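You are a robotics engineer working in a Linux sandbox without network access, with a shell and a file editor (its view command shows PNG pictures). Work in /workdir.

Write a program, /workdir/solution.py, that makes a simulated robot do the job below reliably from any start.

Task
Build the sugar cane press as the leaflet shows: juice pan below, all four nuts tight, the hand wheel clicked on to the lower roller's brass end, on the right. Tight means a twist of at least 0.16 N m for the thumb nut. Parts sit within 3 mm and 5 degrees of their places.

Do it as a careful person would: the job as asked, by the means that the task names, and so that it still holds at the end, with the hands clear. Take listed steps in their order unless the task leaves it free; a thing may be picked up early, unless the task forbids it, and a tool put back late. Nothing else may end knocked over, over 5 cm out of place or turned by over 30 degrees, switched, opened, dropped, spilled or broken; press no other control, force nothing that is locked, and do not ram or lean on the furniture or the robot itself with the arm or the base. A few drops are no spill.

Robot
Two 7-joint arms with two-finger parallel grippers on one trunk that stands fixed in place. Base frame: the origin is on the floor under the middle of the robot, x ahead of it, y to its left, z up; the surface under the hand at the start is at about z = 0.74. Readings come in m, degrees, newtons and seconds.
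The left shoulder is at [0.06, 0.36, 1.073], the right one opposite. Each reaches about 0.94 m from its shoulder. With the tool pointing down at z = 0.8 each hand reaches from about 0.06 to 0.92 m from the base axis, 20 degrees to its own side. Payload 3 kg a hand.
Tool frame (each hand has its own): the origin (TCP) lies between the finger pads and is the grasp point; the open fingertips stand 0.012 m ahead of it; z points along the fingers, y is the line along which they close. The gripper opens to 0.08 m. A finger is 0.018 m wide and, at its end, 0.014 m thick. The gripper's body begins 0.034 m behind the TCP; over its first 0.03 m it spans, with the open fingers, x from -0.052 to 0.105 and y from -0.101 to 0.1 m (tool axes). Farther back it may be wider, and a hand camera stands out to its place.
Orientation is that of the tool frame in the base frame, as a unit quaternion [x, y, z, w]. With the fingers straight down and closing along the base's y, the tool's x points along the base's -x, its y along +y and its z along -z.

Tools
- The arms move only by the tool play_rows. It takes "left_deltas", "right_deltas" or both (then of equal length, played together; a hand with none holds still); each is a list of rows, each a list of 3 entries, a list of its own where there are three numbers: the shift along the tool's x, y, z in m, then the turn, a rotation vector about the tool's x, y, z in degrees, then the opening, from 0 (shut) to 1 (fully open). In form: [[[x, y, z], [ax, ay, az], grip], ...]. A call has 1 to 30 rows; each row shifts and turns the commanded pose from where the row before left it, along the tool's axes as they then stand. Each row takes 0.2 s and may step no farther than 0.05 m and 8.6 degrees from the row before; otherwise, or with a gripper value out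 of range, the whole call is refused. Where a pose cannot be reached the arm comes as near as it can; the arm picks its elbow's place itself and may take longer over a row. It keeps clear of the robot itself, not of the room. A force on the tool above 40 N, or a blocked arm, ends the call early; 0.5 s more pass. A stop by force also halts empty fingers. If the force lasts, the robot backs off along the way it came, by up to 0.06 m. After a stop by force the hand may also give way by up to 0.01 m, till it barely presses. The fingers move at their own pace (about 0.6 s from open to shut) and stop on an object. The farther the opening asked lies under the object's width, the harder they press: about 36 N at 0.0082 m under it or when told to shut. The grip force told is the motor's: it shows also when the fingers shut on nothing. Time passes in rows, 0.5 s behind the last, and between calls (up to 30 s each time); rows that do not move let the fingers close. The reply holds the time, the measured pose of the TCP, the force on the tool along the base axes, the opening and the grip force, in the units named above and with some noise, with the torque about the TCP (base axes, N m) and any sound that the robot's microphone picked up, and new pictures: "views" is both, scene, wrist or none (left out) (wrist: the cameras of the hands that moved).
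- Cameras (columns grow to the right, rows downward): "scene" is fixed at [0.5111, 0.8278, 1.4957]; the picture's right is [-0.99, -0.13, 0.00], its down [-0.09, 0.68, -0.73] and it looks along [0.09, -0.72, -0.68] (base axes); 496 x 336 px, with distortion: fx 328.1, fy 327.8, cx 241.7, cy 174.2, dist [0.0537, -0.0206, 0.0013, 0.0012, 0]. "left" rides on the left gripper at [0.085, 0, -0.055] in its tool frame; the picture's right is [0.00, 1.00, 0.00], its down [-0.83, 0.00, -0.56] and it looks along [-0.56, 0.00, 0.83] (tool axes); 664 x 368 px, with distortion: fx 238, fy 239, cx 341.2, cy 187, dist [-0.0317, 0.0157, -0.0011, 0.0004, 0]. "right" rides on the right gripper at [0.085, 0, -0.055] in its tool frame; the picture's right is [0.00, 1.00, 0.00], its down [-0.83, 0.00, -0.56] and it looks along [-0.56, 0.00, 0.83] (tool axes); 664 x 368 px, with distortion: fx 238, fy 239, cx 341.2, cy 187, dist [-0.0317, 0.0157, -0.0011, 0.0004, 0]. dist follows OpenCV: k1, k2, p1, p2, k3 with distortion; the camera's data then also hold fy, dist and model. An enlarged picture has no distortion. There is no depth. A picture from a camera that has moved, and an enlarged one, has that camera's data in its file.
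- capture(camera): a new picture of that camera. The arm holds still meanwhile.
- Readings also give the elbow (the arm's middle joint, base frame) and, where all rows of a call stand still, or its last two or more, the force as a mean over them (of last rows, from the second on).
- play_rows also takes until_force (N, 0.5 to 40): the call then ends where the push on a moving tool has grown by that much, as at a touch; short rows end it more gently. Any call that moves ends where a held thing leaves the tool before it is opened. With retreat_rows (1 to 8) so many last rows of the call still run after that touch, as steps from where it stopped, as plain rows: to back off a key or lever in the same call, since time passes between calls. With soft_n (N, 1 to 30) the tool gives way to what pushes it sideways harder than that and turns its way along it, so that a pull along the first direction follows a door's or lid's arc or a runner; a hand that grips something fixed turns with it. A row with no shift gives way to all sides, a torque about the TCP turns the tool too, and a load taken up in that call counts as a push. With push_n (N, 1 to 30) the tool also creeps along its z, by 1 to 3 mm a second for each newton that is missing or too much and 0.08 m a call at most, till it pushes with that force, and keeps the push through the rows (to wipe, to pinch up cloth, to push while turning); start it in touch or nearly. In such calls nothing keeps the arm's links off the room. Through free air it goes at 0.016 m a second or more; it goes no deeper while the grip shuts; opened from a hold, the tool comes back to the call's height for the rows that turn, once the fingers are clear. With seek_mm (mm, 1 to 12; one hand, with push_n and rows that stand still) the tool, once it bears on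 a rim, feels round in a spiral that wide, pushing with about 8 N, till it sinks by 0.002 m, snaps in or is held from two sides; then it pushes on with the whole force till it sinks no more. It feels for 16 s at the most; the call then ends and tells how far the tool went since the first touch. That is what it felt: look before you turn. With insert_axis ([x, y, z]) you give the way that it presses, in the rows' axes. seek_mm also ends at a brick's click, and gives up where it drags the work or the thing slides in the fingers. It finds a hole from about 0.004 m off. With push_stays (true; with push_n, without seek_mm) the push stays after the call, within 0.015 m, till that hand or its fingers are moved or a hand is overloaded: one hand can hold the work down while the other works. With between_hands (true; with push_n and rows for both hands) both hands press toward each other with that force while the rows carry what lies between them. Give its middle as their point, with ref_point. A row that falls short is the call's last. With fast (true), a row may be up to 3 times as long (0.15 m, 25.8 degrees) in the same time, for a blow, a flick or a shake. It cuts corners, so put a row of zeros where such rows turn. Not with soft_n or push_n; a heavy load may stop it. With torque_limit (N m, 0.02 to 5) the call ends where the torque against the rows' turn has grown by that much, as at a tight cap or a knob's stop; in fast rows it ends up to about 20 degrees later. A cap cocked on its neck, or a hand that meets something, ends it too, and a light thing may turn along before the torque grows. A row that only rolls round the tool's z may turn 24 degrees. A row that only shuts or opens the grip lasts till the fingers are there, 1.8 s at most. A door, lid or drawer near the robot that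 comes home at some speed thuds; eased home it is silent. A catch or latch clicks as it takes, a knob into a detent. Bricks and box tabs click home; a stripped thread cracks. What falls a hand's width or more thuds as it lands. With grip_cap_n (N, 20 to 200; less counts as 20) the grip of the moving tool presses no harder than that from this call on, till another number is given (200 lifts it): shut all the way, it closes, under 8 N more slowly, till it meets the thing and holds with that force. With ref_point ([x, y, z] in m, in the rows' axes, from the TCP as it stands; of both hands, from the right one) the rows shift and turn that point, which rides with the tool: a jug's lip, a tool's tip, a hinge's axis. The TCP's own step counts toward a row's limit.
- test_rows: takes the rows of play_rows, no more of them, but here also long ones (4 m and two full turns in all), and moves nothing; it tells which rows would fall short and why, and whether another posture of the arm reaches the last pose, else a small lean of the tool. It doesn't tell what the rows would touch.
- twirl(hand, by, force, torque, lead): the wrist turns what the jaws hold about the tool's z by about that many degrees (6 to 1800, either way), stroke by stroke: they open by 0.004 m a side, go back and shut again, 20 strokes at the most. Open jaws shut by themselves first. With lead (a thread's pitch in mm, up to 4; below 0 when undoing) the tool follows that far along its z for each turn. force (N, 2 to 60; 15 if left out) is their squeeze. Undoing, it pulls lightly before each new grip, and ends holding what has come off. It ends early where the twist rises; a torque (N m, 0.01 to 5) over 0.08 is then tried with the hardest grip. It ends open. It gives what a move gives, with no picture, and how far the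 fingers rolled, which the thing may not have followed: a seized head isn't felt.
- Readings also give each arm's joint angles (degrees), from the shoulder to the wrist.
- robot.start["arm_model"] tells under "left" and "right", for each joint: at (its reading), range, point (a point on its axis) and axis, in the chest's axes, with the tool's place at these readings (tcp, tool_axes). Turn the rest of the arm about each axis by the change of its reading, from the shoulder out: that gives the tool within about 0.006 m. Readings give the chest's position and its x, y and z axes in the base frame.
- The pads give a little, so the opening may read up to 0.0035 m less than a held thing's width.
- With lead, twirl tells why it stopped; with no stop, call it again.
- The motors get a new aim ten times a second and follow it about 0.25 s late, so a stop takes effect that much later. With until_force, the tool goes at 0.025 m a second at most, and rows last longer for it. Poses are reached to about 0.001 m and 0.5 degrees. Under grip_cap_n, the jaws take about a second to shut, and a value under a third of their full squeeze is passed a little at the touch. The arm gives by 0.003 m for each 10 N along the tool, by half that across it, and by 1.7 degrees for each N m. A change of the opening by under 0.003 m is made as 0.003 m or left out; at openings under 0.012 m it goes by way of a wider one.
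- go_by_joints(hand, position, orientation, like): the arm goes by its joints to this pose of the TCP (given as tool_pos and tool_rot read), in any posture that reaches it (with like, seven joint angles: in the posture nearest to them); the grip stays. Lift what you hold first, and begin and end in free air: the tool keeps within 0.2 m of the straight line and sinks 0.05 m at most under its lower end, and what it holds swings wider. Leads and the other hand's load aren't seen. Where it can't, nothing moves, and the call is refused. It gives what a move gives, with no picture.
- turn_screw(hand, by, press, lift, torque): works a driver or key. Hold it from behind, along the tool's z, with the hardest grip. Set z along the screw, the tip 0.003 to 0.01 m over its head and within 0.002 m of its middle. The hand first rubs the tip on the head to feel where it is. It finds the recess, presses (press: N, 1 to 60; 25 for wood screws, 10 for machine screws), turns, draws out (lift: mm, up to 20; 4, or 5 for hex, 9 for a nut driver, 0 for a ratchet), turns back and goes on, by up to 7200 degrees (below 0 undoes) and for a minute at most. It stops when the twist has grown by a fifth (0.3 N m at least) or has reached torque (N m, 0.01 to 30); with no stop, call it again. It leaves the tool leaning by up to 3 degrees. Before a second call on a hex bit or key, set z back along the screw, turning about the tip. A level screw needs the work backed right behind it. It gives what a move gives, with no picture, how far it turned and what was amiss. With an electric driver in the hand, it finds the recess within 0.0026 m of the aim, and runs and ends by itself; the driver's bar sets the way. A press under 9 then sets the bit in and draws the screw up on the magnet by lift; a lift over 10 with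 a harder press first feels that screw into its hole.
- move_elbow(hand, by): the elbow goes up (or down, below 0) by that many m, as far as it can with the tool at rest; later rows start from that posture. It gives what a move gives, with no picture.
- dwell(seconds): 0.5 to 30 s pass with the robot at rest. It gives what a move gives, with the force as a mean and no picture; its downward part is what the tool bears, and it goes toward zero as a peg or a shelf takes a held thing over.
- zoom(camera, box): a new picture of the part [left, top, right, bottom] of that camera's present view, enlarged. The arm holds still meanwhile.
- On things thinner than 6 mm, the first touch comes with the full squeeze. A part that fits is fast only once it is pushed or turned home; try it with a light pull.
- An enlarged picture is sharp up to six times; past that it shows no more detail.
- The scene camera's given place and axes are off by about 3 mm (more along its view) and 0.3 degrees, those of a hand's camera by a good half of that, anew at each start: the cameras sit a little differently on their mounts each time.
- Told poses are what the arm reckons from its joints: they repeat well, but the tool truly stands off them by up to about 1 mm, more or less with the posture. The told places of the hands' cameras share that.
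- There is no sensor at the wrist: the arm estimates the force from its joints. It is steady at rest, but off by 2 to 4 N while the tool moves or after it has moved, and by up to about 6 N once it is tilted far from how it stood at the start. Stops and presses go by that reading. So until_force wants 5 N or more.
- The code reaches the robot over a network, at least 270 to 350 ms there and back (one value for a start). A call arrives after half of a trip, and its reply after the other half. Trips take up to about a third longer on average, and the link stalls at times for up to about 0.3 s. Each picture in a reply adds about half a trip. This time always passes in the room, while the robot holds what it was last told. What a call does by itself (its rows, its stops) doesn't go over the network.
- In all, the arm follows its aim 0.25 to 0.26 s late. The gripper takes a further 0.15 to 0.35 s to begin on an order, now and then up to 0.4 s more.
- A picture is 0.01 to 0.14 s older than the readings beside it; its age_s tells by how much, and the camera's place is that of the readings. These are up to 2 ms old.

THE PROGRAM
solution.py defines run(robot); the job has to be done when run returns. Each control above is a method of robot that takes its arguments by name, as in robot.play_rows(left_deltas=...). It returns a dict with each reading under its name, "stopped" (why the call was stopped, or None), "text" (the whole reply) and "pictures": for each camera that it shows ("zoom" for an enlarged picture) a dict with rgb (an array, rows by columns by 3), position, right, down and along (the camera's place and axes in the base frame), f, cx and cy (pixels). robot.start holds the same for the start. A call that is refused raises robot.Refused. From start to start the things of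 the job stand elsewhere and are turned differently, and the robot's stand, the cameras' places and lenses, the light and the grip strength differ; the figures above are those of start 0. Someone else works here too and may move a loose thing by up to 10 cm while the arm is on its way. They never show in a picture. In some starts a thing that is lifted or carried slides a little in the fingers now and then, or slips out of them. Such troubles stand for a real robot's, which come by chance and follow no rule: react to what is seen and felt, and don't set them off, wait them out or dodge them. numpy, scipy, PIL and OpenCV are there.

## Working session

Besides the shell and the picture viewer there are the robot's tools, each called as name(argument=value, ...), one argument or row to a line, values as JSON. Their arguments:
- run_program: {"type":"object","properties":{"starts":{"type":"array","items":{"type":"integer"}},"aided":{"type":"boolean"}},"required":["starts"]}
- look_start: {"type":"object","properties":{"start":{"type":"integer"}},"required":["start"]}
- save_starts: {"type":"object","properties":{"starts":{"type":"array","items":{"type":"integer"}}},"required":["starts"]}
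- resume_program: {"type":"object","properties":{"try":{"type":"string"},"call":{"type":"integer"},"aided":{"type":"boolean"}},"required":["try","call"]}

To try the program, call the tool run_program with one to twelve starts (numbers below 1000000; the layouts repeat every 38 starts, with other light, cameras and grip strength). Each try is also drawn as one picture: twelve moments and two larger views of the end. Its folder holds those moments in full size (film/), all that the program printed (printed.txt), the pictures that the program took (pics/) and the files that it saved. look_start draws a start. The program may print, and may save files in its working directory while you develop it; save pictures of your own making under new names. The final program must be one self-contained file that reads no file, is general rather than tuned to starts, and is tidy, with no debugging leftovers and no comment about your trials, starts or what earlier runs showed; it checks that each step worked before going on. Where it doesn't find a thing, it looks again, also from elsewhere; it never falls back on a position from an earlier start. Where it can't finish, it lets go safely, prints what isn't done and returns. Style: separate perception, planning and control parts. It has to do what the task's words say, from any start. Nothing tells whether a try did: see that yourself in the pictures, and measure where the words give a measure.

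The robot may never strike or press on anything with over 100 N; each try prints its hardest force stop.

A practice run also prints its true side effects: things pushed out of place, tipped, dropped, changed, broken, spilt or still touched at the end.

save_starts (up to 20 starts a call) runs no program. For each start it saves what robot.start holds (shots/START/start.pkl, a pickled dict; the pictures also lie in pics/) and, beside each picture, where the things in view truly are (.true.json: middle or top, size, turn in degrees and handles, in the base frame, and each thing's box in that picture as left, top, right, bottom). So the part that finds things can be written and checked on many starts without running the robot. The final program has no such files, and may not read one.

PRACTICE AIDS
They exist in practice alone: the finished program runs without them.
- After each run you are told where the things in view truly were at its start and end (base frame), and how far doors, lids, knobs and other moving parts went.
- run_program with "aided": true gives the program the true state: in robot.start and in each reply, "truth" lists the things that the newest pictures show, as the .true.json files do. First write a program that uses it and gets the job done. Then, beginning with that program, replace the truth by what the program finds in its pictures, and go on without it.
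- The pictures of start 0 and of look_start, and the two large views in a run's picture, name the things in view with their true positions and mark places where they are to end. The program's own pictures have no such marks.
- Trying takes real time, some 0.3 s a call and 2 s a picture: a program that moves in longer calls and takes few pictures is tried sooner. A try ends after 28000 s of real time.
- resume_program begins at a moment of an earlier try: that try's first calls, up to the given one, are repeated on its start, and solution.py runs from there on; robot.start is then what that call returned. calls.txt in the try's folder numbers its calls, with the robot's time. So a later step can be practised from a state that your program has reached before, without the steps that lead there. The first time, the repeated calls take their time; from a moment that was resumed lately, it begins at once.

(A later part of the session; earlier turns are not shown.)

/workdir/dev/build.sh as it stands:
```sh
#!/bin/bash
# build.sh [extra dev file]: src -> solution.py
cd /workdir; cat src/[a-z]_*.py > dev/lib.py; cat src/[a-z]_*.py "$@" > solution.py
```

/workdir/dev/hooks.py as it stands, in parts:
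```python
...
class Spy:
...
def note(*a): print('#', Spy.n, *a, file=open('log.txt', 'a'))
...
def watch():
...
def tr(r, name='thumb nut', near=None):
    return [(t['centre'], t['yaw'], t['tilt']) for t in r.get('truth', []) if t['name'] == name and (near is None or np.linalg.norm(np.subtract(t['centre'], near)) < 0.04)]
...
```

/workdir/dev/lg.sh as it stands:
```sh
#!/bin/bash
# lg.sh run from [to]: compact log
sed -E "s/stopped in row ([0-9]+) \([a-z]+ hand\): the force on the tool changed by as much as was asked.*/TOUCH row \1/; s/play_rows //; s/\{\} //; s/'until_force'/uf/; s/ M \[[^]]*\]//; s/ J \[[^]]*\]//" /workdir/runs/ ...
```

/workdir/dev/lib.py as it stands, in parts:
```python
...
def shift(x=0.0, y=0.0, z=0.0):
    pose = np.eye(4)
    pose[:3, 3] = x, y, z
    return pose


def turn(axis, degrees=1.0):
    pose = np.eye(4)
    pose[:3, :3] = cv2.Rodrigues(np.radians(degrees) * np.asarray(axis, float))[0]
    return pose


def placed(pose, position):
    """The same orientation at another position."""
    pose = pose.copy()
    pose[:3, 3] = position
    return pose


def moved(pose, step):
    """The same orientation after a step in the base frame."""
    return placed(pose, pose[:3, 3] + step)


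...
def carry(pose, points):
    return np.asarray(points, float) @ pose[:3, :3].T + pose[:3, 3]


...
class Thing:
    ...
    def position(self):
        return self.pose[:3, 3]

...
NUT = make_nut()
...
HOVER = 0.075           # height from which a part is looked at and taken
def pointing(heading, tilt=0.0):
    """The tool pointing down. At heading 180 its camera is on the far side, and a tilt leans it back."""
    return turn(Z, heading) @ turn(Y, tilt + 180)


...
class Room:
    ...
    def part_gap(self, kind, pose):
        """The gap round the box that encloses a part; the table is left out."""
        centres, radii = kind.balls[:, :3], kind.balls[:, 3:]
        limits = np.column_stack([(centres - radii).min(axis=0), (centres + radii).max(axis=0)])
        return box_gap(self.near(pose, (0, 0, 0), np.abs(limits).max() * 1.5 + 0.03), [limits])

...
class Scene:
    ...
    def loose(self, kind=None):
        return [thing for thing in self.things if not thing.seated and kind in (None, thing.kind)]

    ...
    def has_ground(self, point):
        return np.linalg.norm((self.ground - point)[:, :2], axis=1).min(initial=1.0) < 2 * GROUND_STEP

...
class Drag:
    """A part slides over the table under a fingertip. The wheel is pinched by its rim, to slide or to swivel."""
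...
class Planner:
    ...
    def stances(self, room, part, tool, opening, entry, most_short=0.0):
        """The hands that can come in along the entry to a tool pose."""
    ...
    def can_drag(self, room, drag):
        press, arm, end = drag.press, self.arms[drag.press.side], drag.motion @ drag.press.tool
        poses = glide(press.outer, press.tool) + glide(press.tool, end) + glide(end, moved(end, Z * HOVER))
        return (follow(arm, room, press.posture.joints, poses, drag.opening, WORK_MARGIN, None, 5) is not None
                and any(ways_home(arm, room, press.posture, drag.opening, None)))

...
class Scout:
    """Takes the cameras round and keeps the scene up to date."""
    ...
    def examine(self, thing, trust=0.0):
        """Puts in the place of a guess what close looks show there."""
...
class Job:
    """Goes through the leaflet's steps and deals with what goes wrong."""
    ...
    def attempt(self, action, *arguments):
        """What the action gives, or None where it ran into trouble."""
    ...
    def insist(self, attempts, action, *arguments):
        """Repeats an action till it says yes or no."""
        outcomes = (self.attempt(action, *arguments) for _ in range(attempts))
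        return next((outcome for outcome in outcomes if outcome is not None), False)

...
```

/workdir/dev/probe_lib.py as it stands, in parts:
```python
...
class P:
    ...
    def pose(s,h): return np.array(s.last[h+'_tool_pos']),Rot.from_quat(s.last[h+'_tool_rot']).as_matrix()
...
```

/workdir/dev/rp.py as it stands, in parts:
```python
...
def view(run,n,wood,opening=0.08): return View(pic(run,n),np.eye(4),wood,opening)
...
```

```bash
cd /workdir && W=260 dev/lg.sh 035_start135 686 694 | cut -c1-170; W=260 dev/lg.sh 035_start134 416 423 | cut -c1-170
cat > dev/probe_drag.py <<'E'
import random
def run(robot):
    watch(); robot = Spy(robot); job = Job(robot); job.insist(3, job.survey)
    sc, P, F = job.scene, job.planner, job.fitter
    rng = random.Random(int(robot.start['left_tool_pos'][0] * 1e4))
    done = 0
    for rnd in range(5):
      for nut in list(sc.loose(NUT)):
        if done >= 14: break
        room = sc.room(nut); top = carry(nut.pose, NUT.corners)[:, 2].max(); upright = nut.pose[2, 2] > 0.95
        if not upright and rng.random() < 0.5: continue
        tilt = rng.choice((0, 0, 15, -15, 30, -30, 45)); finger = rng.choice((0, -1, 1)); back = rng.choice((0, 0.005, 0.005)) * upright
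        for _ in range(60):
            heading = rng.randrange(0, 360, 15); rel = rng.randrange(0, 360, 45); way = turn(Z, heading + rel)[:3, 0]
            tool, opening = pointing(heading, tilt), 0.078 * abs(finger)
            tip = tool[:3, :3] @ (-0.009 * np.sign(tilt), finger * (opening / 2 + 0.007), 0.012)
            tool = placed(tool, (nut.position - back * way) * (1, 1, 0) + Z * top - tip)
            end = moved(nut.pose, way * 0.03)
            if room.part_gap(NUT, end) < 0.015 or not all(sc.has_ground(end[:3, 3] + 0.05 * w) for w in (X, -X, Y, -Y)) or abs(nut.position[1] - sc.frame[1, 3]) > 0.43: continue
            st = [s for s in P.stances(room, nut.pose, tool, opening, Z * HOVER) if s.side == 'right']
            if not st: continue
            d = Drag(nut, st[0], opening, shift(*way * 0.03))
            if P.can_drag(room, d): break
        else: continue
        before = nut.pose.copy(); info = {}
        def ex(thing, trust=0):
            hand = job.hands.busy; hand.view()
            T = sorted(tr(robot.last), key=lambda t: np.linalg.norm(t[0] - thing.position))[0]
            info.update(T=T, d=np.round((np.subtract(T[0], before[:3, 3]) @ way) * 1e3))
            if upright and T[2] < 3: thing.pose = shift(*T[0][:2], before[2, 3]); sc.things.append(thing)
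            else: Scout.examine(job.scout, Thing(NUT, placed(thing.pose, (*T[0][:2], thing.position[2]))))
        job.scout.examine = ex
        job.attempt(F.drag, d); done += 1
        note('DRAG', 'z', round(before[2, 2], 1), 'tilt', tilt, 'finger', finger, 'back', back, 'rel', rel, 'moved', info.get('d'), 'tiltafter', info.get('T', (0, 0, None))[2])
E
cat dev/hooks.py dev/probe_drag.py > /tmp/y.py; cat /tmp/bash_jobs.1000/d2f114b30791/rc
```

```text
687 1760.7 right 2 [0.6143, -0.0742, 0.7964] F [1.1, 0.3, 2.6] w 0.0778 0.1  
688 1763.5 right 11 {uf: 7.0} [0.6152, -0.0734, 0.7753] F [-0.8, 0.0, 3.9] w 0.0778 0.1 TOUCH row 10
689 1765.0 right 3 [0.6149, -0.0735, 0.7746] F [-3.8, -1.4, 9.5] w 0.0774 0.1  
690 1766.7 right 4 [0.6129, -0.0442, 0.7717] F [0.8, -1.4, 1.9] w 0.0778 0.1  
691 1767.7 right 1 [0.6128, -0.0443, 0.7717] F [0.5, -1.2, 2.0] w 0.0778 0.0  
692 1769.2 right 3 [0.6134, -0.0447, 0.8463] F [2.4, -1.0, 1.3] w 0.0778 0.0  
694 1773.6 right 15 [0.59, -0.038, 0.8103] F [0.3, -0.8, 3.3] w 0.0778 0.1  
416 1209.6 right 2 [0.7708, -0.1928, 0.7957] F [-0.5, 1.5, 0.2] w 0.0777 0.2  
417 1212.9 right 11 {uf: 7.0} [0.7708, -0.1935, 0.7709] F [1.1, -0.6, -0.1] w 0.0777 0.1 TOUCH row 11
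418 1214.4 right 3 [0.771, -0.1935, 0.7706] F [-0.3, -0.5, 4.8] w 0.0779 0.8  
419 1216.2 right 5 [0.808, -0.2053, 0.7705] F [-3.2, 0.9, 6.9] w 0.0781 1.7  
420 1217.3 right 1 [0.808, -0.2053, 0.7705] F [-2.7, 1.0, 6.7] w 0.0781 1.4  
421 1219.0 right 3 [0.8077, -0.2052, 0.8417] F [-0.1, 1.2, -0.8] w 0.0777 0.0  
423 1221.6 right 6 [0.8083, -0.2918, 0.932] F [-0.3, 1.0, 0.1] w 0.0777 0.2  cat: /tmp/bash_jobs.1000/d2f114b30791/rc: No such file or directory
```

```bash
cd /workdir; cat /tmp/bash_jobs.1000/d2f114b30791/rc; sort -n /tmp/p0.txt /tmp/p1.txt | grep '\['; cat /tmp/p0.txt /tmp/p1.txt | wc -l; ps aux | grep t_plan2 | head -3
```

```text
 1 ........[cla~r6/0]clr2 ..... 120
 2 .............[han~r0/14]har3  11
 3 [spa>l0]jur2 ............. 28
 4 .[bot>l0]bol6 [bot>l0]bol5 .....[cla~l2/0]cll5 ..... 53
 5 .[bot>l0]bol6 [bot~l1/0][bot>l0]bol5 ........... 117
 6 ..[bot>l0]bor6 ........... 22
 7 ..[bot>l0]bol5 ........... 15
 8 ........[cla~l6/0]clr2 ..... 131
 9 ..[bot~l1/0][bot>l0]bol5 ........... 54
10 [jui>r0]jul2 .bol6 ......thl6 ...[han~r0/22]har5  33
11 ..[bot~l2/0][bot>l0]bor5 ........... 56
12 ..[bot>l0]bor4 ..[spa~l2/0][spa>l0]spl2 ........ 48
13 ..bor6 .....[cla~r5/0]clr4 ..... 66
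14 .bol6 [bot>l0]bol5 ........... 10
15 ..[bot~r2/0][bot>l0]bol4 ........... 222
16 .bol6 [bot~l2/0][bot>l0]bol4 ........... 159
17 ........[cla~r7/0]clr3 ..... 74
18 .[bot>l0]bol5 ............ 12
20 .[bot>l0]bol6 [bot~l1/0][bot>l0]bol4 .........[thu~r5/0]thr4 . 98
21 ........[cla>l0]cll2 ...[thu~r1/0]thr4 . 40
22 ..[bot>l0]bor4 .....[cla~r5/0]clr4 ..... 136
23 .[bot>l0]bor4 [bot>l0]bor4 ........... 14
24 .[bot>l0]bol5 [bot>l0]bol5 ........... 14
26 .[bot>l0]bor4 [bot>r0]bor5 ........... 14
29 .....[spa>l0]spl2 ........ 12
30 ........[cla~l1/0]cll2 ..... 52
32 ........[cla~r4/0]clr3 ..... 63
33 [spa>l0]jur2 ............. 18
34 ..[bot~l7/0][bot~l18/0][bot>l0]bol5 ........... 41
37
agent    10383  0.0  0.1   5392  4208 ?        S    21:28   0:00 bash all.sh t_plan2.py
agent    10385  0.0  0.0   5392  2248 ?        S    21:28   0:00 bash all.sh t_plan2.py
```

```bash
cd /workdir; sleep 45; dev/build.sh /tmp/y.py; python -c "import solution"
```

```text
(no output)
```

run_program(
  starts=[0,4,6,7,9,12,13,14,15,17,18,19],
  aided=true,
)

```text
start 0: the program crashed; ended at 236 s after 141 calls; force stops 0; side effects: none; picture: runs/038_start0/film.png
truly, at the start (base frame, m): juice pan middle [0.738, -0.286, 0.755], turned 87.0 degrees; bottom bearing middle [0.53, 0.339, 0.751], turned 8.0 degrees; bottom bearing middle [0.607, 0.463, 0.751], turned 43.0 degrees; spacer bearing middle [0.548, 0.247, 0.765], turned 96.0 degrees; spacer bearing middle [0.611, 0.352, 0.765], turned 100.0 degrees; clamp bearing middle [0.539, 0.15, 0.756], turned 153.0 degrees; clamp bearing middle [0.558, -0.095, 0.756], turned 110.0 degrees; drive roller middle [0.734, 0.241, 0.77], turned 157.0 degrees; plain roller middle [0.812, 0.221, 0.77], turned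 157.0 degrees; thumb nut middle [0.514, -0.03, 0.748], turned 162.0 degrees; thumb nut middle [0.663, -0.112, 0.748], turned -61.0 degrees; thumb nut middle [0.559, -0.201, 0.748], turned 154.0 degrees; thumb nut middle [0.664, -0.178, 0.748], turned -177.0 degrees; hand wheel middle [0.799, -0.146, 0.805], turned 105.0 degrees; roller rest middle [0.774, 0.238, 0.748], turned -113.0 degrees; wheel holder middle [0.798, -0.142, 0.757], turned -75.0 degrees
truly, at the end (base frame, m): juice pan middle [0.738, -0.286, 0.755], turned 87.0 degrees; bottom bearing middle [0.53, 0.339, 0.751], turned 8.0 degrees; bottom bearing middle [0.607, 0.463, 0.751], turned 43.0 degrees; spacer bearing middle [0.548, 0.247, 0.765], turned 96.0 degrees; spacer bearing middle [0.611, 0.352, 0.765], turned 100.0 degrees; clamp bearing middle [0.539, 0.15, 0.756], turned 153.0 degrees; clamp bearing middle [0.633, -0.079, 0.756], turned 110.0 degrees; drive roller middle [0.734, 0.241, 0.77], turned 157.0 degrees; plain roller middle [0.812, 0.221, 0.77], turned 157.0 degrees; thumb nut middle [0.493, -0.01, 0.748], turned 164.0 degrees; thumb nut middle [0.663, -0.112, 0.748], turned -62.0 degrees; thumb nut middle [0.563, -0.215, 0.748], turned 154.0 degrees; thumb nut middle [0.673, -0.186, 0.748], turned -176.0 degrees; hand wheel middle [0.799, -0.146, 0.805], turned 105.0 degrees; wheel holder middle [0.798, -0.142, 0.757], turned -75.0 degrees; leaflet middle [1.02, 0.039, 0.873], turned -93.0 degrees
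Trouble: the clamp bearing is not where it was.
Traceback (most recent call last):
  File "solution.py", line 2518, in run
    job.attempt(F.drag, d); done += 1
    ~~~~~~~~~~~^^^^^^^^^^^
  File "solution.py", line 2306, in attempt
    fitter.back_off()
    ~~~~~~~~~~~~~~~^^
  File "solution.py", line 2432, in g
    if after: after(r, b, *a, **k)
              ~~~~~^^^^^^^^^^^^^^^
  File "solution.py", line 2461, in after_recover
    dump(LAST['job'], 'trouble')
    ~~~~^^^^^^^^^^^^^^^^^^^^^^^^
  File "solution.py", line 2421, in dump
    Packer(open(f'state_{Spy.n:03d}_{name}.pkl', 'wb')).dump((job, Spy.n)); pickle.dump(Spy.views, open('views.pkl', 'wb'))
    ~~~~~~~~~~~~~~~~~~~~~~~~~~~~~~~~~~~~~~~~~~~~~~~~~~~~~~~~^^^^^^^^^^^^^^
AttributeError: Can't get local object 'run.<locals>.ex'

start 4: the program crashed; ended at 146 s after 79 calls; force stops 0; side effects: none; picture: runs/038_start4/film.png
truly, at the start (base frame, m): juice pan middle [0.731, -0.249, 0.755], turned -94.0 degrees; bottom bearing middle [0.438, 0.298, 0.751], turned 27.0 degrees; bottom bearing middle [0.618, 0.59, 0.751], turned -82.0 degrees; spacer bearing middle [0.542, 0.35, 0.765], turned -52.0 degrees; spacer bearing middle [0.68, 0.482, 0.765], turned 91.0 degrees; clamp bearing middle [0.5, 0.16, 0.756], turned 35.0 degrees; clamp bearing middle [0.626, 0.206, 0.756], turned -64.0 degrees; drive roller middle [0.629, 0.337, 0.77], turned 180.0 degrees; plain roller middle [0.709, 0.35, 0.77], turned 180.0 degrees; thumb nut middle [0.52, 0.016, 0.748], turned 119.0 degrees; thumb nut middle [0.556, -0.194, 0.748], turned 75.0 degrees; thumb nut middle [0.478, -0.133, 0.748], turned -38.0 degrees; thumb nut middle [0.593, -0.25, 0.748], turned -31.0 degrees; hand wheel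 middle [0.667, -0.121, 0.805], turned 117.0 degrees; wheel holder middle [0.665, -0.117, 0.757], turned -63.0 degrees; roller rest middle [0.667, 0.35, 0.748], turned -90.0 degrees
truly, at the end (base frame, m): juice pan middle [0.731, -0.249, 0.755], turned -94.0 degrees; bottom bearing middle [0.438, 0.298, 0.751], turned 27.0 degrees; bottom bearing middle [0.618, 0.59, 0.751], turned -82.0 degrees; spacer bearing middle [0.542, 0.35, 0.765], turned -52.0 degrees; spacer bearing middle [0.68, 0.482, 0.765], turned 91.0 degrees; clamp bearing middle [0.5, 0.16, 0.756], turned 35.0 degrees; clamp bearing middle [0.626, 0.206, 0.756], turned -64.0 degrees; drive roller middle [0.629, 0.337, 0.77], turned 180.0 degrees; plain roller middle [0.709, 0.35, 0.77], turned 180.0 degrees; thumb nut middle [0.496, 0.002, 0.748], turned 119.0 degrees; thumb nut middle [0.543, -0.217, 0.748], turned 75.0 degrees; thumb nut middle [0.436, -0.089, 0.748], turned -39.0 degrees; thumb nut middle [0.609, -0.273, 0.748], turned -31.0 degrees; hand wheel middle [0.667, -0.121, 0.805], turned 117.0 degrees; wheel holder middle [0.665, -0.117, 0.757], turned -63.0 degrees; clay lid middle [0.472, 0.81, 0.757], turned -90.0 degrees
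Trouble: the fingertip missed the thumb nut.
Traceback (most recent call last):
  File "solution.py", line 2518, in run
    job.attempt(F.drag, d); done += 1
    ~~~~~~~~~~~^^^^^^^^^^^
  File "solution.py", line 2306, in attempt
    fitter.back_off()
    ~~~~~~~~~~~~~~~^^
  File "solution.py", line 2432, in g
    if after: after(r, b, *a, **k)
              ~~~~~^^^^^^^^^^^^^^^
  File "solution.py", line 2461, in after_recover
    dump(LAST['job'], 'trouble')
    ~~~~^^^^^^^^^^^^^^^^^^^^^^^^
  File "solution.py", line 2421, in dump
    Packer(open(f'state_{Spy.n:03d}_{name}.pkl', 'wb')).dump((job, Spy.n)); pickle.dump(Spy.views, open('views.pkl', 'wb'))
    ~~~~~~~~~~~~~~~~~~~~~~~~~~~~~~~~~~~~~~~~~~~~~~~~~~~~~~~~^^^^^^^^^^^^^^
AttributeError: Can't get local object 'run.<locals>.ex'

start 6: the program crashed; ended at 124 s after 71 calls; force stops 1, the hardest at 40 N; side effects: none; picture: runs/038_start6/film.png
truly, at the start (base frame, m): juice pan middle [0.487, -0.231, 0.755], turned -84.0 degrees; bottom bearing middle [0.406, 0.364, 0.751], turned 59.0 degrees; bottom bearing middle [0.407, 0.514, 0.751], turned 85.0 degrees; spacer bearing middle [0.412, 0.206, 0.765], turned 37.0 degrees; spacer bearing middle [0.711, 0.146, 0.765], turned 28.0 degrees; clamp bearing middle [0.495, 0.305, 0.756], turned -2.0 degrees; clamp bearing middle [0.703, -0.007, 0.756], turned 134.0 degrees; drive roller middle [0.578, 0.343, 0.77], turned 169.0 degrees; plain roller middle [0.659, 0.34, 0.77], turned 169.0 degrees; thumb nut middle [0.363, 0.071, 0.748], turned -115.0 degrees; thumb nut middle [0.423, -0.046, 0.748], turned 126.0 degrees; thumb nut middle [0.346, -0.065, 0.748], turned -121.0 degrees; thumb nut middle [0.374, -0.22, 0.748], turned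 115.0 degrees; hand wheel middle [0.659, -0.135, 0.805], turned 115.0 degrees; roller rest middle [0.618, 0.349, 0.748], turned -101.0 degrees; leaflet middle [0.875, 0.108, 0.873], turned -93.0 degrees
truly, at the end (base frame, m): juice pan middle [0.487, -0.231, 0.755], turned -84.0 degrees; bottom bearing middle [0.406, 0.364, 0.751], turned 59.0 degrees; spacer bearing middle [0.412, 0.206, 0.765], turned 37.0 degrees; spacer bearing middle [0.711, 0.146, 0.765], turned 28.0 degrees; clamp bearing middle [0.495, 0.305, 0.756], turned -2.0 degrees; clamp bearing middle [0.703, -0.007, 0.756], turned 134.0 degrees; drive roller middle [0.578, 0.343, 0.77], turned 169.0 degrees; plain roller middle [0.659, 0.34, 0.77], turned 169.0 degrees; thumb nut middle [0.363, 0.071, 0.748], turned -115.0 degrees; thumb nut middle [0.439, -0.022, 0.748], turned 126.0 degrees; thumb nut middle [0.346, -0.065, 0.748], turned -121.0 degrees; thumb nut middle [0.363, -0.241, 0.748], turned 116.0 degrees; hand wheel middle [0.659, -0.135, 0.805], turned 115.0 degrees; wheel holder middle [0.657, -0.131, 0.757], turned -65.0 degrees; clay mould middle [0.552, 0.72, 0.755], turned -90.0 degrees
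Trouble: the right hand did not get through: stopped in row 2 (right hand): the force on the tool passed its limit at 40 N (the readings are from after the stop); the commanded pose is now the measured one.
Traceback (most recent call last):
  File "solution.py", line 2518, in run
    job.attempt(F.drag, d); done += 1
    ~~~~~~~~~~~^^^^^^^^^^^
  File "solution.py", line 2306, in attempt
    fitter.back_off()
    ~~~~~~~~~~~~~~~^^
  File "solution.py", line 2432, in g
    if after: after(r, b, *a, **k)
              ~~~~~^^^^^^^^^^^^^^^
  File "solution.py", line 2461, in after_recover
    dump(LAST['job'], 'trouble')
    ~~~~^^^^^^^^^^^^^^^^^^^^^^^^
  File "solution.py", line 2421, in dump
    Packer(open(f'state_{Spy.n:03d}_{name}.pkl', 'wb')).dump((job, Spy.n)); pickle.dump(Spy.views, open('views.pkl', 'wb'))
    ~~~~~~~~~~~~~~~~~~~~~~~~~~~~~~~~~~~~~~~~~~~~~~~~~~~~~~~~^^^^^^^^^^^^^^
AttributeError: Can't get local object 'run.<locals>.ex'

start 7: the program crashed; ended at 246 s after 146 calls; force stops 0; side effects: none; picture: runs/038_start7/film.png
truly, at the start (base frame, m): juice pan middle [0.7, -0.244, 0.755], turned -97.0 degrees; bottom bearing middle [0.498, 0.323, 0.751], turned 151.0 degrees; bottom bearing middle [0.477, 0.553, 0.751], turned -29.0 degrees; spacer bearing middle [0.6, 0.256, 0.765], turned 69.0 degrees; spacer bearing middle [0.516, -0.118, 0.765], turned 19.0 degrees; clamp bearing middle [0.474, 0.208, 0.756], turned -105.0 degrees; clamp bearing middle [0.489, 0.095, 0.756], turned -121.0 degrees; drive roller middle [0.622, 0.413, 0.77], turned 162.0 degrees; plain roller middle [0.702, 0.4, 0.77], turned 162.0 degrees; thumb nut middle [0.525, -0.011, 0.748], turned 105.0 degrees; thumb nut middle [0.452, -0.01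, 0.748], turned 116.0 degrees; thumb nut middle [0.453, -0.095, 0.748], turned -171.0 degrees; thumb nut middle [0.56, -0.27, 0.748], turned -32.0 degrees; hand wheel middle [0.666, -0.018, 0.805], turned 103.0 degrees; roller rest middle [0.662, 0.414, 0.748], turned -108.0 degrees
truly, at the end (base frame, m): juice pan middle [0.7, -0.244, 0.755], turned -97.0 degrees; bottom bearing middle [0.498, 0.323, 0.751], turned 151.0 degrees; bottom bearing middle [0.477, 0.553, 0.751], turned -29.0 degrees; spacer bearing middle [0.6, 0.256, 0.765], turned 69.0 degrees; spacer bearing middle [0.516, -0.118, 0.765], turned 19.0 degrees; clamp bearing middle [0.474, 0.208, 0.756], turned -105.0 degrees; clamp bearing middle [0.489, 0.095, 0.756], turned -121.0 degrees; drive roller middle [0.622, 0.413, 0.77], turned 162.0 degrees; plain roller middle [0.702, 0.4, 0.77], turned 162.0 degrees; thumb nut middle [0.57, -0.062, 0.748], turned 106.0 degrees; thumb nut middle [0.483, -0.034, 0.748], turned 117.0 degrees; thumb nut middle [0.433, -0.075, 0.748], turned -172.0 degrees; thumb nut middle [0.564, -0.287, 0.748], turned -32.0 degrees; hand wheel middle [0.666, -0.018, 0.805], turned 103.0 degrees; wheel holder middle [0.665, -0.014, 0.757], turned -77.0 degrees; leaflet middle [0.948, 0.079, 0.873], turned -99.0 degrees
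Trouble: there is no free way for the right hand.
Traceback (most recent call last):
  File "solution.py", line 2518, in run
    job.attempt(F.drag, d); done += 1
    ~~~~~~~~~~~^^^^^^^^^^^
  File "solution.py", line 2306, in attempt
    fitter.back_off()
    ~~~~~~~~~~~~~~~^^
  File "solution.py", line 2432, in g
    if after: after(r, b, *a, **k)
              ~~~~~^^^^^^^^^^^^^^^
  File "solution.py", line 2461, in after_recover
    dump(LAST['job'], 'trouble')
    ~~~~^^^^^^^^^^^^^^^^^^^^^^^^
  File "solution.py", line 2421, in dump
    Packer(open(f'state_{Spy.n:03d}_{name}.pkl', 'wb')).dump((job, Spy.n)); pickle.dump(Spy.views, open('views.pkl', 'wb'))
    ~~~~~~~~~~~~~~~~~~~~~~~~~~~~~~~~~~~~~~~~~~~~~~~~~~~~~~~~^^^^^^^^^^^^^^
AttributeError: Can't get local object 'run.<locals>.ex'

start 9: the program ran to its end; ended at 306 s after 189 calls; force stops 0; side effects: none; picture: runs/038_start9/film.png
truly, at the start (base frame, m): juice pan middle [0.674, -0.274, 0.755], turned 47.0 degrees; bottom bearing middle [0.784, 0.233, 0.751], turned 113.0 degrees; bottom bearing middle [0.482, 0.506, 0.751], turned -18.0 degrees; spacer bearing middle [0.526, 0.16, 0.765], turned -94.0 degrees; spacer bearing middle [0.455, 0.268, 0.765], turned -134.0 degrees; clamp bearing middle [0.786, 0.018, 0.756], turned -6.0 degrees; clamp bearing middle [0.496, 0.039, 0.756], turned -102.0 degrees; drive roller middle [0.671, 0.365, 0.77], turned 180.0 degrees; plain roller middle [0.751, 0.377, 0.77], turned 180.0 degrees; thumb nut middle [0.492, -0.013, 0.748], turned -84.0 degrees; thumb nut middle [0.444, 0.093, 0.748], turned -55.0 degrees; thumb nut middle [0.441, -0.12, 0.748], turned -1.0 degrees; thumb nut middle [0.443, -0.187, 0.748], turned 46.0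 degrees; hand wheel middle [0.607, -0.081, 0.805], turned 64.0 degrees; wheel holder middle [0.609, -0.077, 0.757], turned -116.0 degrees
truly, at the end (base frame, m): juice pan middle [0.674, -0.274, 0.755], turned 47.0 degrees; bottom bearing middle [0.784, 0.233, 0.751], turned 113.0 degrees; bottom bearing middle [0.482, 0.506, 0.751], turned -18.0 degrees; spacer bearing middle [0.526, 0.16, 0.765], turned -94.0 degrees; spacer bearing middle [0.455, 0.268, 0.765], turned -134.0 degrees; clamp bearing middle [0.786, 0.018, 0.756], turned -6.0 degrees; clamp bearing middle [0.496, 0.039, 0.756], turned -102.0 degrees; drive roller middle [0.671, 0.365, 0.77], turned 180.0 degrees; plain roller middle [0.751, 0.377, 0.77], turned 180.0 degrees; thumb nut middle [0.464, -0.079, 0.748], turned -84.0 degrees; thumb nut middle [0.431, 0.16, 0.748], turned -54.0 degrees; thumb nut middle [0.412, -0.138, 0.748], turned -1.0 degrees; thumb nut middle [0.479, -0.144, 0.748], turned 43.0 degrees; hand wheel middle [0.607, -0.081, 0.805], turned 64.0 degrees; wheel holder middle [0.609, -0.077, 0.757], turned -116.0 degrees; roller rest middle [0.709, 0.378, 0.748], turned -90.0 degrees

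start 12: the program crashed; ended at 85 s after 47 calls; force stops 0; side effects: none; picture: runs/038_start12/film.png
truly, at the start (base frame, m): juice pan middle [0.708, -0.31, 0.755], turned 43.0 degrees; bottom bearing middle [0.503, 0.138, 0.751], turned 130.0 degrees; bottom bearing middle [0.873, 0.353, 0.751], turned 78.0 degrees; spacer bearing middle [0.512, 0.452, 0.765], turned -144.0 degrees; spacer bearing middle [0.78, 0.206, 0.765], turned -12.0 degrees; clamp bearing middle [0.513, -0.041, 0.756], turned 172.0 degrees; clamp bearing middle [0.488, 0.052, 0.756], turned 127.0 degrees; drive roller middle [0.629, 0.287, 0.77], turned 180.0 degrees; plain roller middle [0.709, 0.3, 0.77], turned 180.0 degrees; thumb nut middle [0.46, -0.086, 0.748], turned -4.0 degrees; thumb nut middle [0.482, -0.185, 0.748], turned -63.0 degrees; thumb nut middle [0.523, -0.123, 0.748], turned 11.0 degrees; thumb nut middle [0.488, -0.279, 0.748], turned -91.0 degrees; hand wheel middle [0.676, -0.119, 0.805], turned 102.0 degrees
truly, at the end (base frame, m): juice pan middle [0.708, -0.31, 0.755], turned 43.0 degrees; bottom bearing middle [0.503, 0.138, 0.751], turned 130.0 degrees; bottom bearing middle [0.873, 0.353, 0.751], turned 78.0 degrees; spacer bearing middle [0.512, 0.452, 0.765], turned -144.0 degrees; spacer bearing middle [0.78, 0.206, 0.765], turned -12.0 degrees; clamp bearing middle [0.513, -0.041, 0.756], turned 172.0 degrees; clamp bearing middle [0.488, 0.052, 0.756], turned 127.0 degrees; drive roller middle [0.629, 0.287, 0.77], turned 180.0 degrees; plain roller middle [0.709, 0.3, 0.77], turned 180.0 degrees; thumb nut middle [0.46, -0.086, 0.748], turned -4.0 degrees; thumb nut middle [0.482, -0.185, 0.748], turned -63.0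 degrees; thumb nut middle [0.523, -0.123, 0.748], turned 11.0 degrees; thumb nut middle [0.488, -0.279, 0.748], turned -91.0 degrees; hand wheel middle [0.676, -0.119, 0.805], turned 102.0 degrees; wheel holder middle [0.675, -0.115, 0.757], turned -78.0 degrees; clay lid middle [0.472, 0.76, 0.757], turned -90.0 degrees
Trouble: the thumb nut is not where it was.
Traceback (most recent call last):
  File "solution.py", line 2518, in run
    job.attempt(F.drag, d); done += 1
    ~~~~~~~~~~~^^^^^^^^^^^
  File "solution.py", line 2306, in attempt
    fitter.back_off()
    ~~~~~~~~~~~~~~~^^
  File "solution.py", line 2432, in g
    if after: after(r, b, *a, **k)
              ~~~~~^^^^^^^^^^^^^^^
  File "solution.py", line 2461, in after_recover
    dump(LAST['job'], 'trouble')
    ~~~~^^^^^^^^^^^^^^^^^^^^^^^^
  File "solution.py", line 2421, in dump
    Packer(open(f'state_{Spy.n:03d}_{name}.pkl', 'wb')).dump((job, Spy.n)); pickle.dump(Spy.views, open('views.pkl', 'wb'))
    ~~~~~~~~~~~~~~~~~~~~~~~~~~~~~~~~~~~~~~~~~~~~~~~~~~~~~~~~^^^^^^^^^^^^^^
AttributeError: Can't get local object 'run.<locals>.ex'

start 13: the program crashed; ended at 119 s after 69 calls; force stops 0; side effects: none; picture: runs/038_start13/film.png
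truly, at the start (base frame, m): juice pan middle [0.521, -0.319, 0.755], turned 87.0 degrees; bottom bearing middle [0.485, 0.384, 0.751], turned 167.0 degrees; bottom bearing middle [0.457, 0.072, 0.751], turned -28.0 degrees; spacer bearing middle [0.56, 0.526, 0.765], turned -22.0 degrees; spacer bearing middle [0.469, 0.185, 0.765], turned 13.0 degrees; clamp bearing middle [0.4, 0.205, 0.756], turned 172.0 degrees; clamp bearing middle [0.635, -0.092, 0.756], turned 91.0 degrees; drive roller middle [0.601, 0.217, 0.77], turned 167.0 degrees; plain roller middle [0.682, 0.211, 0.77], turned 167.0 degrees; thumb nut middle [0.496, -0.118, 0.748], turned 107.0 degrees; thumb nut middle [0.429, -0.028, 0.748], turned -49.0 degrees; thumb nut middle [0.407, -0.109, 0.748], turned 55.0 degrees; thumb nut middle [0.491, -0.206, 0.748], turned -169.0 degrees; hand wheel middle [0.668, -0.184, 0.805], turned 79.0 degrees; roller rest middle [0.641, 0.221, 0.748], turned -103.0 degrees; wheel holder middle [0.669, -0.18, 0.757], turned -101.0 degrees
truly, at the end (base frame, m): juice pan middle [0.521, -0.319, 0.755], turned 87.0 degrees; bottom bearing middle [0.485, 0.384, 0.751], turned 167.0 degrees; bottom bearing middle [0.457, 0.072, 0.751], turned -28.0 degrees; spacer bearing middle [0.56, 0.526, 0.765], turned -22.0 degrees; spacer bearing middle [0.469, 0.185, 0.765], turned 13.0 degrees; clamp bearing middle [0.4, 0.205, 0.756], turned 172.0 degrees; clamp bearing middle [0.635, -0.092, 0.756], turned 91.0 degrees; drive roller middle [0.601, 0.217, 0.77], turned 167.0 degrees; plain roller middle [0.682, 0.211, 0.77], turned 167.0 degrees; thumb nut middle [0.516, -0.136, 0.748], turned 107.0 degrees; thumb nut middle [0.429, -0.028, 0.748], turned -49.0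 degrees; thumb nut middle [0.408, -0.166, 0.748], turned 51.0 degrees; thumb nut middle [0.471, -0.227, 0.748], turned -169.0 degrees; hand wheel middle [0.668, -0.184, 0.805], turned 79.0 degrees; wheel holder middle [0.669, -0.18, 0.757], turned -101.0 degrees; roller rest middle [0.641, 0.221, 0.748], turned -103.0 degrees
Trouble: the fingertip missed the thumb nut.
Traceback (most recent call last):
  File "solution.py", line 2518, in run
    job.attempt(F.drag, d); done += 1
    ~~~~~~~~~~~^^^^^^^^^^^
  File "solution.py", line 2306, in attempt
    fitter.back_off()
    ~~~~~~~~~~~~~~~^^
  File "solution.py", line 2432, in g
    if after: after(r, b, *a, **k)
              ~~~~~^^^^^^^^^^^^^^^
  File "solution.py", line 2461, in after_recover
    dump(LAST['job'], 'trouble')
    ~~~~^^^^^^^^^^^^^^^^^^^^^^^^
  File "solution.py", line 2421, in dump
    Packer(open(f'state_{Spy.n:03d}_{name}.pkl', 'wb')).dump((job, Spy.n)); pickle.dump(Spy.views, open('views.pkl', 'wb'))
    ~~~~~~~~~~~~~~~~~~~~~~~~~~~~~~~~~~~~~~~~~~~~~~~~~~~~~~~~^^^^^^^^^^^^^^
AttributeError: Can't get local object 'run.<locals>.ex'

start 14: the program crashed; ended at 114 s after 67 calls; force stops 0; side effects: none; picture: runs/038_start14/film.png
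truly, at the start (base frame, m): juice pan middle [0.668, -0.423, 0.755], turned 42.0 degrees; bottom bearing middle [0.541, 0.334, 0.751], turned 120.0 degrees; bottom bearing middle [0.604, 0.213, 0.751], turned -35.0 degrees; spacer bearing middle [0.528, 0.047, 0.765], turned -97.0 degrees; spacer bearing middle [0.555, -0.156, 0.765], turned 136.0 degrees; clamp bearing middle [0.486, 0.191, 0.756], turned 175.0 degrees; clamp bearing middle [0.531, -0.054, 0.756], turned -111.0 degrees; drive roller middle [0.704, 0.197, 0.77], turned 178.0 degrees; plain roller middle [0.785, 0.207, 0.77], turned 178.0 degrees; thumb nut middle [0.493, -0.242, 0.748], turned 108.0 degrees; thumb nut middle [0.564, -0.275, 0.748], turned -148.0 degrees; thumb nut middle [0.502, -0.312, 0.748], turned 57.0 degrees; thumb nut middle [0.493, -0.399, 0.748], turned -118.0 degrees; hand wheel middle [0.68, -0.22, 0.805], turned 96.0 degrees; roller rest middle [0.743, 0.209, 0.748], turned -92.0 degrees; leaflet middle [0.973, -0.066, 0.873], turned -92.0 degrees
truly, at the end (base frame, m): juice pan middle [0.668, -0.423, 0.755], turned 42.0 degrees; bottom bearing middle [0.541, 0.334, 0.751], turned 120.0 degrees; bottom bearing middle [0.604, 0.213, 0.751], turned -35.0 degrees; spacer bearing middle [0.528, 0.047, 0.765], turned -97.0 degrees; spacer bearing middle [0.555, -0.156, 0.765], turned 136.0 degrees; clamp bearing middle [0.486, 0.191, 0.756], turned 175.0 degrees; clamp bearing middle [0.531, -0.054, 0.756], turned -111.0 degrees; drive roller middle [0.704, 0.197, 0.77], turned 178.0 degrees; plain roller middle [0.785, 0.207, 0.77], turned 178.0 degrees; thumb nut middle [0.493, -0.242, 0.748], turned 108.0 degrees; thumb nut middle [0.55, -0.299, 0.748], turned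 -148.0 degrees; thumb nut middle [0.502, -0.312, 0.748], turned 57.0 degrees; thumb nut middle [0.523, -0.398, 0.748], turned -118.0 degrees; hand wheel middle [0.68, -0.22, 0.805], turned 96.0 degrees; wheel holder middle [0.68, -0.216, 0.757], turned -84.0 degrees; clay lid middle [0.612, 0.59, 0.757], turned -90.0 degrees
Trouble: the thumb nut is not where it was.
Traceback (most recent call last):
  File "solution.py", line 2518, in run
    job.attempt(F.drag, d); done += 1
    ~~~~~~~~~~~^^^^^^^^^^^
  File "solution.py", line 2306, in attempt
    fitter.back_off()
    ~~~~~~~~~~~~~~~^^
  File "solution.py", line 2432, in g
    if after: after(r, b, *a, **k)
              ~~~~~^^^^^^^^^^^^^^^
  File "solution.py", line 2461, in after_recover
    dump(LAST['job'], 'trouble')
    ~~~~^^^^^^^^^^^^^^^^^^^^^^^^
  File "solution.py", line 2421, in dump
    Packer(open(f'state_{Spy.n:03d}_{name}.pkl', 'wb')).dump((job, Spy.n)); pickle.dump(Spy.views, open('views.pkl', 'wb'))
    ~~~~~~~~~~~~~~~~~~~~~~~~~~~~~~~~~~~~~~~~~~~~~~~~~~~~~~~~^^^^^^^^^^^^^^
AttributeError: Can't get local object 'run.<locals>.ex'

start 15: the program crashed; ended at 113 s after 61 calls; force stops 1, the hardest at 40 N; side effects: none; picture: runs/038_start15/film.png
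truly, at the start (base frame, m): juice pan middle [0.726, -0.277, 0.755], turned -68.0 degrees; bottom bearing middle [0.465, 0.296, 0.751], turned 42.0 degrees; bottom bearing middle [0.417, 0.485, 0.751], turned 5.0 degrees; spacer bearing middle [0.434, 0.217, 0.765], turned 70.0 degrees; spacer bearing middle [0.435, 0.128, 0.765], turned 54.0 degrees; clamp bearing middle [0.466, -0.005, 0.756], turned 155.0 degrees; clamp bearing middle [0.393, 0.334, 0.756], turned 13.0 degrees; drive roller middle [0.595, 0.31, 0.77], turned -173.0 degrees; plain roller middle [0.673, 0.333, 0.77], turned -173.0 degrees; thumb nut middle [0.391, -0.077, 0.748], turned -87.0 degrees; thumb nut middle [0.478, -0.088, 0.748], turned -39.0 degrees; thumb nut middle [0.497, -0.16, 0.748], turned -2.0 degrees; thumb nut middle [0.472, -0.247, 0.748], turned 171.0 degrees; hand wheel middle [0.696, -0.123, 0.805], turned 118.0 degrees; leaflet middle [0.839, 0.176, 0.873], turned -91.0 degrees; wheel holder middle [0.694, -0.12, 0.757], turned -62.0 degrees
truly, at the end (base frame, m): juice pan middle [0.726, -0.277, 0.755], turned -68.0 degrees; bottom bearing middle [0.417, 0.485, 0.751], turned 5.0 degrees; spacer bearing middle [0.434, 0.217, 0.765], turned 70.0 degrees; clamp bearing middle [0.466, -0.005, 0.756], turned 155.0 degrees; clamp bearing middle [0.393, 0.334, 0.756], turned 13.0 degrees; drive roller middle [0.595, 0.31, 0.77], turned -173.0 degrees; plain roller middle [0.673, 0.333, 0.77], turned -173.0 degrees; thumb nut middle [0.391, -0.077, 0.748], turned -87.0 degrees; thumb nut middle [0.478, -0.088, 0.748], turned -39.0 degrees; thumb nut middle [0.499, -0.157, 0.748], turned -2.0 degrees; thumb nut middle [0.451, -0.26, 0.748], turned 172.0 degrees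; hand wheel middle [0.696, -0.123, 0.805], turned 118.0 degrees; wheel holder middle [0.694, -0.12, 0.757], turned -62.0 degrees; clay lid middle [0.512, 0.69, 0.757], turned -90.0 degrees; leaflet middle [0.839, 0.176, 0.873], turned -91.0 degrees; clay mould middle [0.602, 0.67, 0.755], turned -90.0 degrees
Trouble: the right hand did not get through: stopped in row 3 (right hand): the force on the tool passed its limit at 40 N (the readings are from after the stop); the commanded pose is now the measured one.
Traceback (most recent call last):
  File "solution.py", line 2518, in run
    job.attempt(F.drag, d); done += 1
    ~~~~~~~~~~~^^^^^^^^^^^
  File "solution.py", line 2306, in attempt
    fitter.back_off()
    ~~~~~~~~~~~~~~~^^
  File "solution.py", line 2432, in g
    if after: after(r, b, *a, **k)
              ~~~~~^^^^^^^^^^^^^^^
  File "solution.py", line 2461, in after_recover
    dump(LAST['job'], 'trouble')
    ~~~~^^^^^^^^^^^^^^^^^^^^^^^^
  File "solution.py", line 2421, in dump
    Packer(open(f'state_{Spy.n:03d}_{name}.pkl', 'wb')).dump((job, Spy.n)); pickle.dump(Spy.views, open('views.pkl', 'wb'))
    ~~~~~~~~~~~~~~~~~~~~~~~~~~~~~~~~~~~~~~~~~~~~~~~~~~~~~~~~^^^^^^^^^^^^^^
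AttributeError: Can't get local object 'run.<locals>.ex'

start 17: the program crashed; ended at 131 s after 72 calls; force stops 1, the hardest at 40 N; side effects: none; picture: runs/038_start17/film.png
truly, at the start (base frame, m): juice pan middle [0.673, -0.373, 0.755], turned 177.0 degrees; bottom bearing middle [0.701, 0.321, 0.751], turned 92.0 degrees; bottom bearing middle [0.455, 0.248, 0.751], turned -65.0 degrees; spacer bearing middle [0.649, 0.415, 0.765], turned -55.0 degrees; spacer bearing middle [0.785, 0.092, 0.765], turned 136.0 degrees; clamp bearing middle [0.717, -0.142, 0.756], turned -43.0 degrees; clamp bearing middle [0.524, -0.06, 0.756], turned 117.0 degrees; drive roller middle [0.574, 0.185, 0.77], turned 170.0 degrees; plain roller middle [0.655, 0.185, 0.77], turned 170.0 degrees; thumb nut middle [0.4, -0.173, 0.748], turned -93.0 degrees; thumb nut middle [0.528, -0.133, 0.748], turned 160.0 degrees; thumb nut middle [0.48, -0.254, 0.748], turned -71.0 degrees; thumb nut middle [0.571, -0.377, 0.748], turned 24.0 degrees; hand wheel middle [0.599, -0.225, 0.805], turned 108.0 degrees; roller rest middle [0.613, 0.192, 0.748], turned -100.0 degrees; wheel holder middle [0.598, -0.221, 0.757], turned -72.0 degrees
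truly, at the end (base frame, m): juice pan middle [0.673, -0.373, 0.755], turned 177.0 degrees; bottom bearing middle [0.701, 0.321, 0.751], turned 92.0 degrees; spacer bearing middle [0.649, 0.415, 0.765], turned -55.0 degrees; spacer bearing middle [0.785, 0.092, 0.765], turned 136.0 degrees; clamp bearing middle [0.717, -0.142, 0.756], turned -43.0 degrees; clamp bearing middle [0.524, -0.06, 0.756], turned 117.0 degrees; drive roller middle [0.574, 0.185, 0.77], turned 170.0 degrees; plain roller middle [0.655, 0.185, 0.77], turned 170.0 degrees; thumb nut middle [0.402, -0.174, 0.748], turned -93.0 degrees; thumb nut middle [0.528, -0.133, 0.748], turned 160.0 degrees; thumb nut middle [0.455, -0.239, 0.748], turned -71.0 degrees; thumb nut middle [0.547, -0.39, 0.748], turned 25.0 degrees; hand wheel middle [0.599, -0.225, 0.805], turned 108.0 degrees; wheel holder middle [0.598, -0.221, 0.757], turned -72.0 degrees; roller rest middle [0.613, 0.192, 0.748], turned -100.0 degrees; clay lid middle [0.562, 0.64, 0.757], turned -90.0 degrees
Trouble: the right hand did not get through: stopped in row 2 (right hand): the force on the tool passed its limit at 40 N (the readings are from after the stop); the commanded pose is now the measured one.
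Traceback (most recent call last):
  File "solution.py", line 2518, in run
    job.attempt(F.drag, d); done += 1
    ~~~~~~~~~~~^^^^^^^^^^^
  File "solution.py", line 2306, in attempt
    fitter.back_off()
    ~~~~~~~~~~~~~~~^^
  File "solution.py", line 2432, in g
    if after: after(r, b, *a, **k)
              ~~~~~^^^^^^^^^^^^^^^
  File "solution.py", line 2461, in after_recover
    dump(LAST['job'], 'trouble')
    ~~~~^^^^^^^^^^^^^^^^^^^^^^^^
  File "solution.py", line 2421, in dump
    Packer(open(f'state_{Spy.n:03d}_{name}.pkl', 'wb')).dump((job, Spy.n)); pickle.dump(Spy.views, open('views.pkl', 'wb'))
    ~~~~~~~~~~~~~~~~~~~~~~~~~~~~~~~~~~~~~~~~~~~~~~~~~~~~~~~~^^^^^^^^^^^^^^
AttributeError: Can't get local object 'run.<locals>.ex'

start 18: the program ran to its end; ended at 299 s after 180 calls; force stops 0; side effects: none; picture: runs/038_start18/film.png
truly, at the start (base frame, m): juice pan middle [0.749, -0.406, 0.755], turned -3.0 degrees; bottom bearing middle [0.661, 0.205, 0.751], turned 89.0 degrees; bottom bearing middle [0.747, 0.377, 0.751], turned 47.0 degrees; spacer bearing middle [0.578, 0.274, 0.765], turned -105.0 degrees; spacer bearing middle [0.587, 0.122, 0.765], turned -91.0 degrees; clamp bearing middle [0.601, -0.107, 0.756], turned 111.0 degrees; clamp bearing middle [0.574, -0.014, 0.756], turned -74.0 degrees; drive roller middle [0.791, 0.205, 0.77], turned -162.0 degrees; plain roller middle [0.863, 0.243, 0.77], turned -162.0 degrees; thumb nut middle [0.623, -0.185, 0.748], turned -129.0 degrees; thumb nut middle [0.551, -0.194, 0.748], turned 118.0 degrees; thumb nut middle [0.645, -0.245, 0.748], turned 159.0 degrees; thumb nut middle [0.566, -0.268, 0.748], turned -116.0 degrees; hand wheel middle [0.767, -0.269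, 0.805], turned 90.0 degrees; wheel holder middle [0.767, -0.265, 0.757], turned -90.0 degrees
truly, at the end (base frame, m): juice pan middle [0.749, -0.406, 0.755], turned -3.0 degrees; bottom bearing middle [0.661, 0.205, 0.751], turned 89.0 degrees; bottom bearing middle [0.747, 0.377, 0.751], turned 47.0 degrees; spacer bearing middle [0.578, 0.274, 0.765], turned -105.0 degrees; spacer bearing middle [0.587, 0.122, 0.765], turned -91.0 degrees; clamp bearing middle [0.601, -0.107, 0.756], turned 111.0 degrees; clamp bearing middle [0.574, -0.014, 0.756], turned -74.0 degrees; drive roller middle [0.791, 0.205, 0.77], turned -162.0 degrees; plain roller middle [0.863, 0.243, 0.77], turned -162.0 degrees; thumb nut middle [0.614, -0.176, 0.748], turned -129.0 degrees; thumb nut middle [0.53, -0.145, 0.748], turned 121.0 degrees; thumb nut middle [0.654, -0.306, 0.748], turned 158.0 degrees; thumb nut middle [0.536, -0.313, 0.748], turned -140.0 degrees; hand wheel middle [0.767, -0.269, 0.805], turned 90.0 degrees; wheel holder middle [0.767, -0.265, 0.757], turned -90.0 degrees; clay lid middle [0.572, 0.66, 0.757], turned -90.0 degrees

start 19: the program crashed; ended at 135 s after 81 calls; force stops 1, the hardest at 40 N; side effects: none; picture: runs/038_start19/film.png
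truly, at the start (base frame, m): juice pan middle [0.642, -0.374, 0.755], turned -115.0 degrees; bottom bearing middle [0.383, 0.349, 0.751], turned -2.0 degrees; bottom bearing middle [0.369, 0.237, 0.751], turned -24.0 degrees; spacer bearing middle [0.604, 0.147, 0.765], turned 81.0 degrees; spacer bearing middle [0.444, 0.331, 0.765], turned 27.0 degrees; clamp bearing middle [0.437, 0.13, 0.756], turned -178.0 degrees; clamp bearing middle [0.632, -0.16, 0.756], turned 5.0 degrees; drive roller middle [0.569, 0.269, 0.77], turned 179.0 degrees; plain roller middle [0.649, 0.281, 0.77], turned 179.0 degrees; thumb nut middle [0.36, 0.048, 0.748], turned 26.0 degrees; thumb nut middle [0.338, -0.08, 0.748], turned -143.0 degrees; thumb nut middle [0.485, -0.241, 0.748], turned -57.0 degrees; thumb nut middle [0.419, -0.368, 0.748], turned 70.0 degrees; hand wheel middle [0.456, -0.163, 0.805], turned 81.0 degrees; wheel holder middle [0.457, -0.159, 0.757], turned -99.0 degrees; roller rest middle [0.607, 0.282, 0.748], turned -91.0 degrees
truly, at the end (base frame, m): juice pan middle [0.642, -0.374, 0.755], turned -115.0 degrees; bottom bearing middle [0.383, 0.349, 0.751], turned -2.0 degrees; spacer bearing middle [0.604, 0.147, 0.765], turned 81.0 degrees; spacer bearing middle [0.444, 0.331, 0.765], turned 27.0 degrees; clamp bearing middle [0.437, 0.13, 0.756], turned -178.0 degrees; clamp bearing middle [0.632, -0.16, 0.756], turned 5.0 degrees; drive roller middle [0.569, 0.269, 0.77], turned 179.0 degrees; plain roller middle [0.649, 0.281, 0.77], turned 179.0 degrees; thumb nut middle [0.353, 0.019, 0.748], turned 26.0 degrees; thumb nut middle [0.338, -0.08, 0.748], turned -144.0 degrees; thumb nut middle [0.456, -0.242, 0.748], turned -57.0 degrees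; thumb nut middle [0.447, -0.36, 0.748], turned 70.0 degrees; hand wheel middle [0.456, -0.163, 0.805], turned 81.0 degrees; wheel holder middle [0.457, -0.159, 0.757], turned -99.0 degrees; clay lid middle [0.462, 0.64, 0.757], turned -90.0 degrees; clay mould middle [0.552, 0.62, 0.755], turned -90.0 degrees
Trouble: the right hand did not get through: stopped in row 2 (right hand): the force on the tool passed its limit at 40 N (the readings are from after the stop); the commanded pose is now the measured one.
Traceback (most recent call last):
  File "solution.py", line 2518, in run
    job.attempt(F.drag, d); done += 1
    ~~~~~~~~~~~^^^^^^^^^^^
  File "solution.py", line 2306, in attempt
    fitter.back_off()
    ~~~~~~~~~~~~~~~^^
  File "solution.py", line 2432, in g
    if after: after(r, b, *a, **k)
              ~~~~~^^^^^^^^^^^^^^^
  File "solution.py", line 2461, in after_recover
    dump(LAST['job'], 'trouble')
    ~~~~^^^^^^^^^^^^^^^^^^^^^^^^
  File "solution.py", line 2421, in dump
    Packer(open(f'state_{Spy.n:03d}_{name}.pkl', 'wb')).dump((job, Spy.n)); pickle.dump(Spy.views, open('views.pkl', 'wb'))
    ~~~~~~~~~~~~~~~~~~~~~~~~~~~~~~~~~~~~~~~~~~~~~~~~~~~~~~~~^^^^^^^^^^^^^^
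AttributeError: Can't get local object 'run.<locals>.ex'
```

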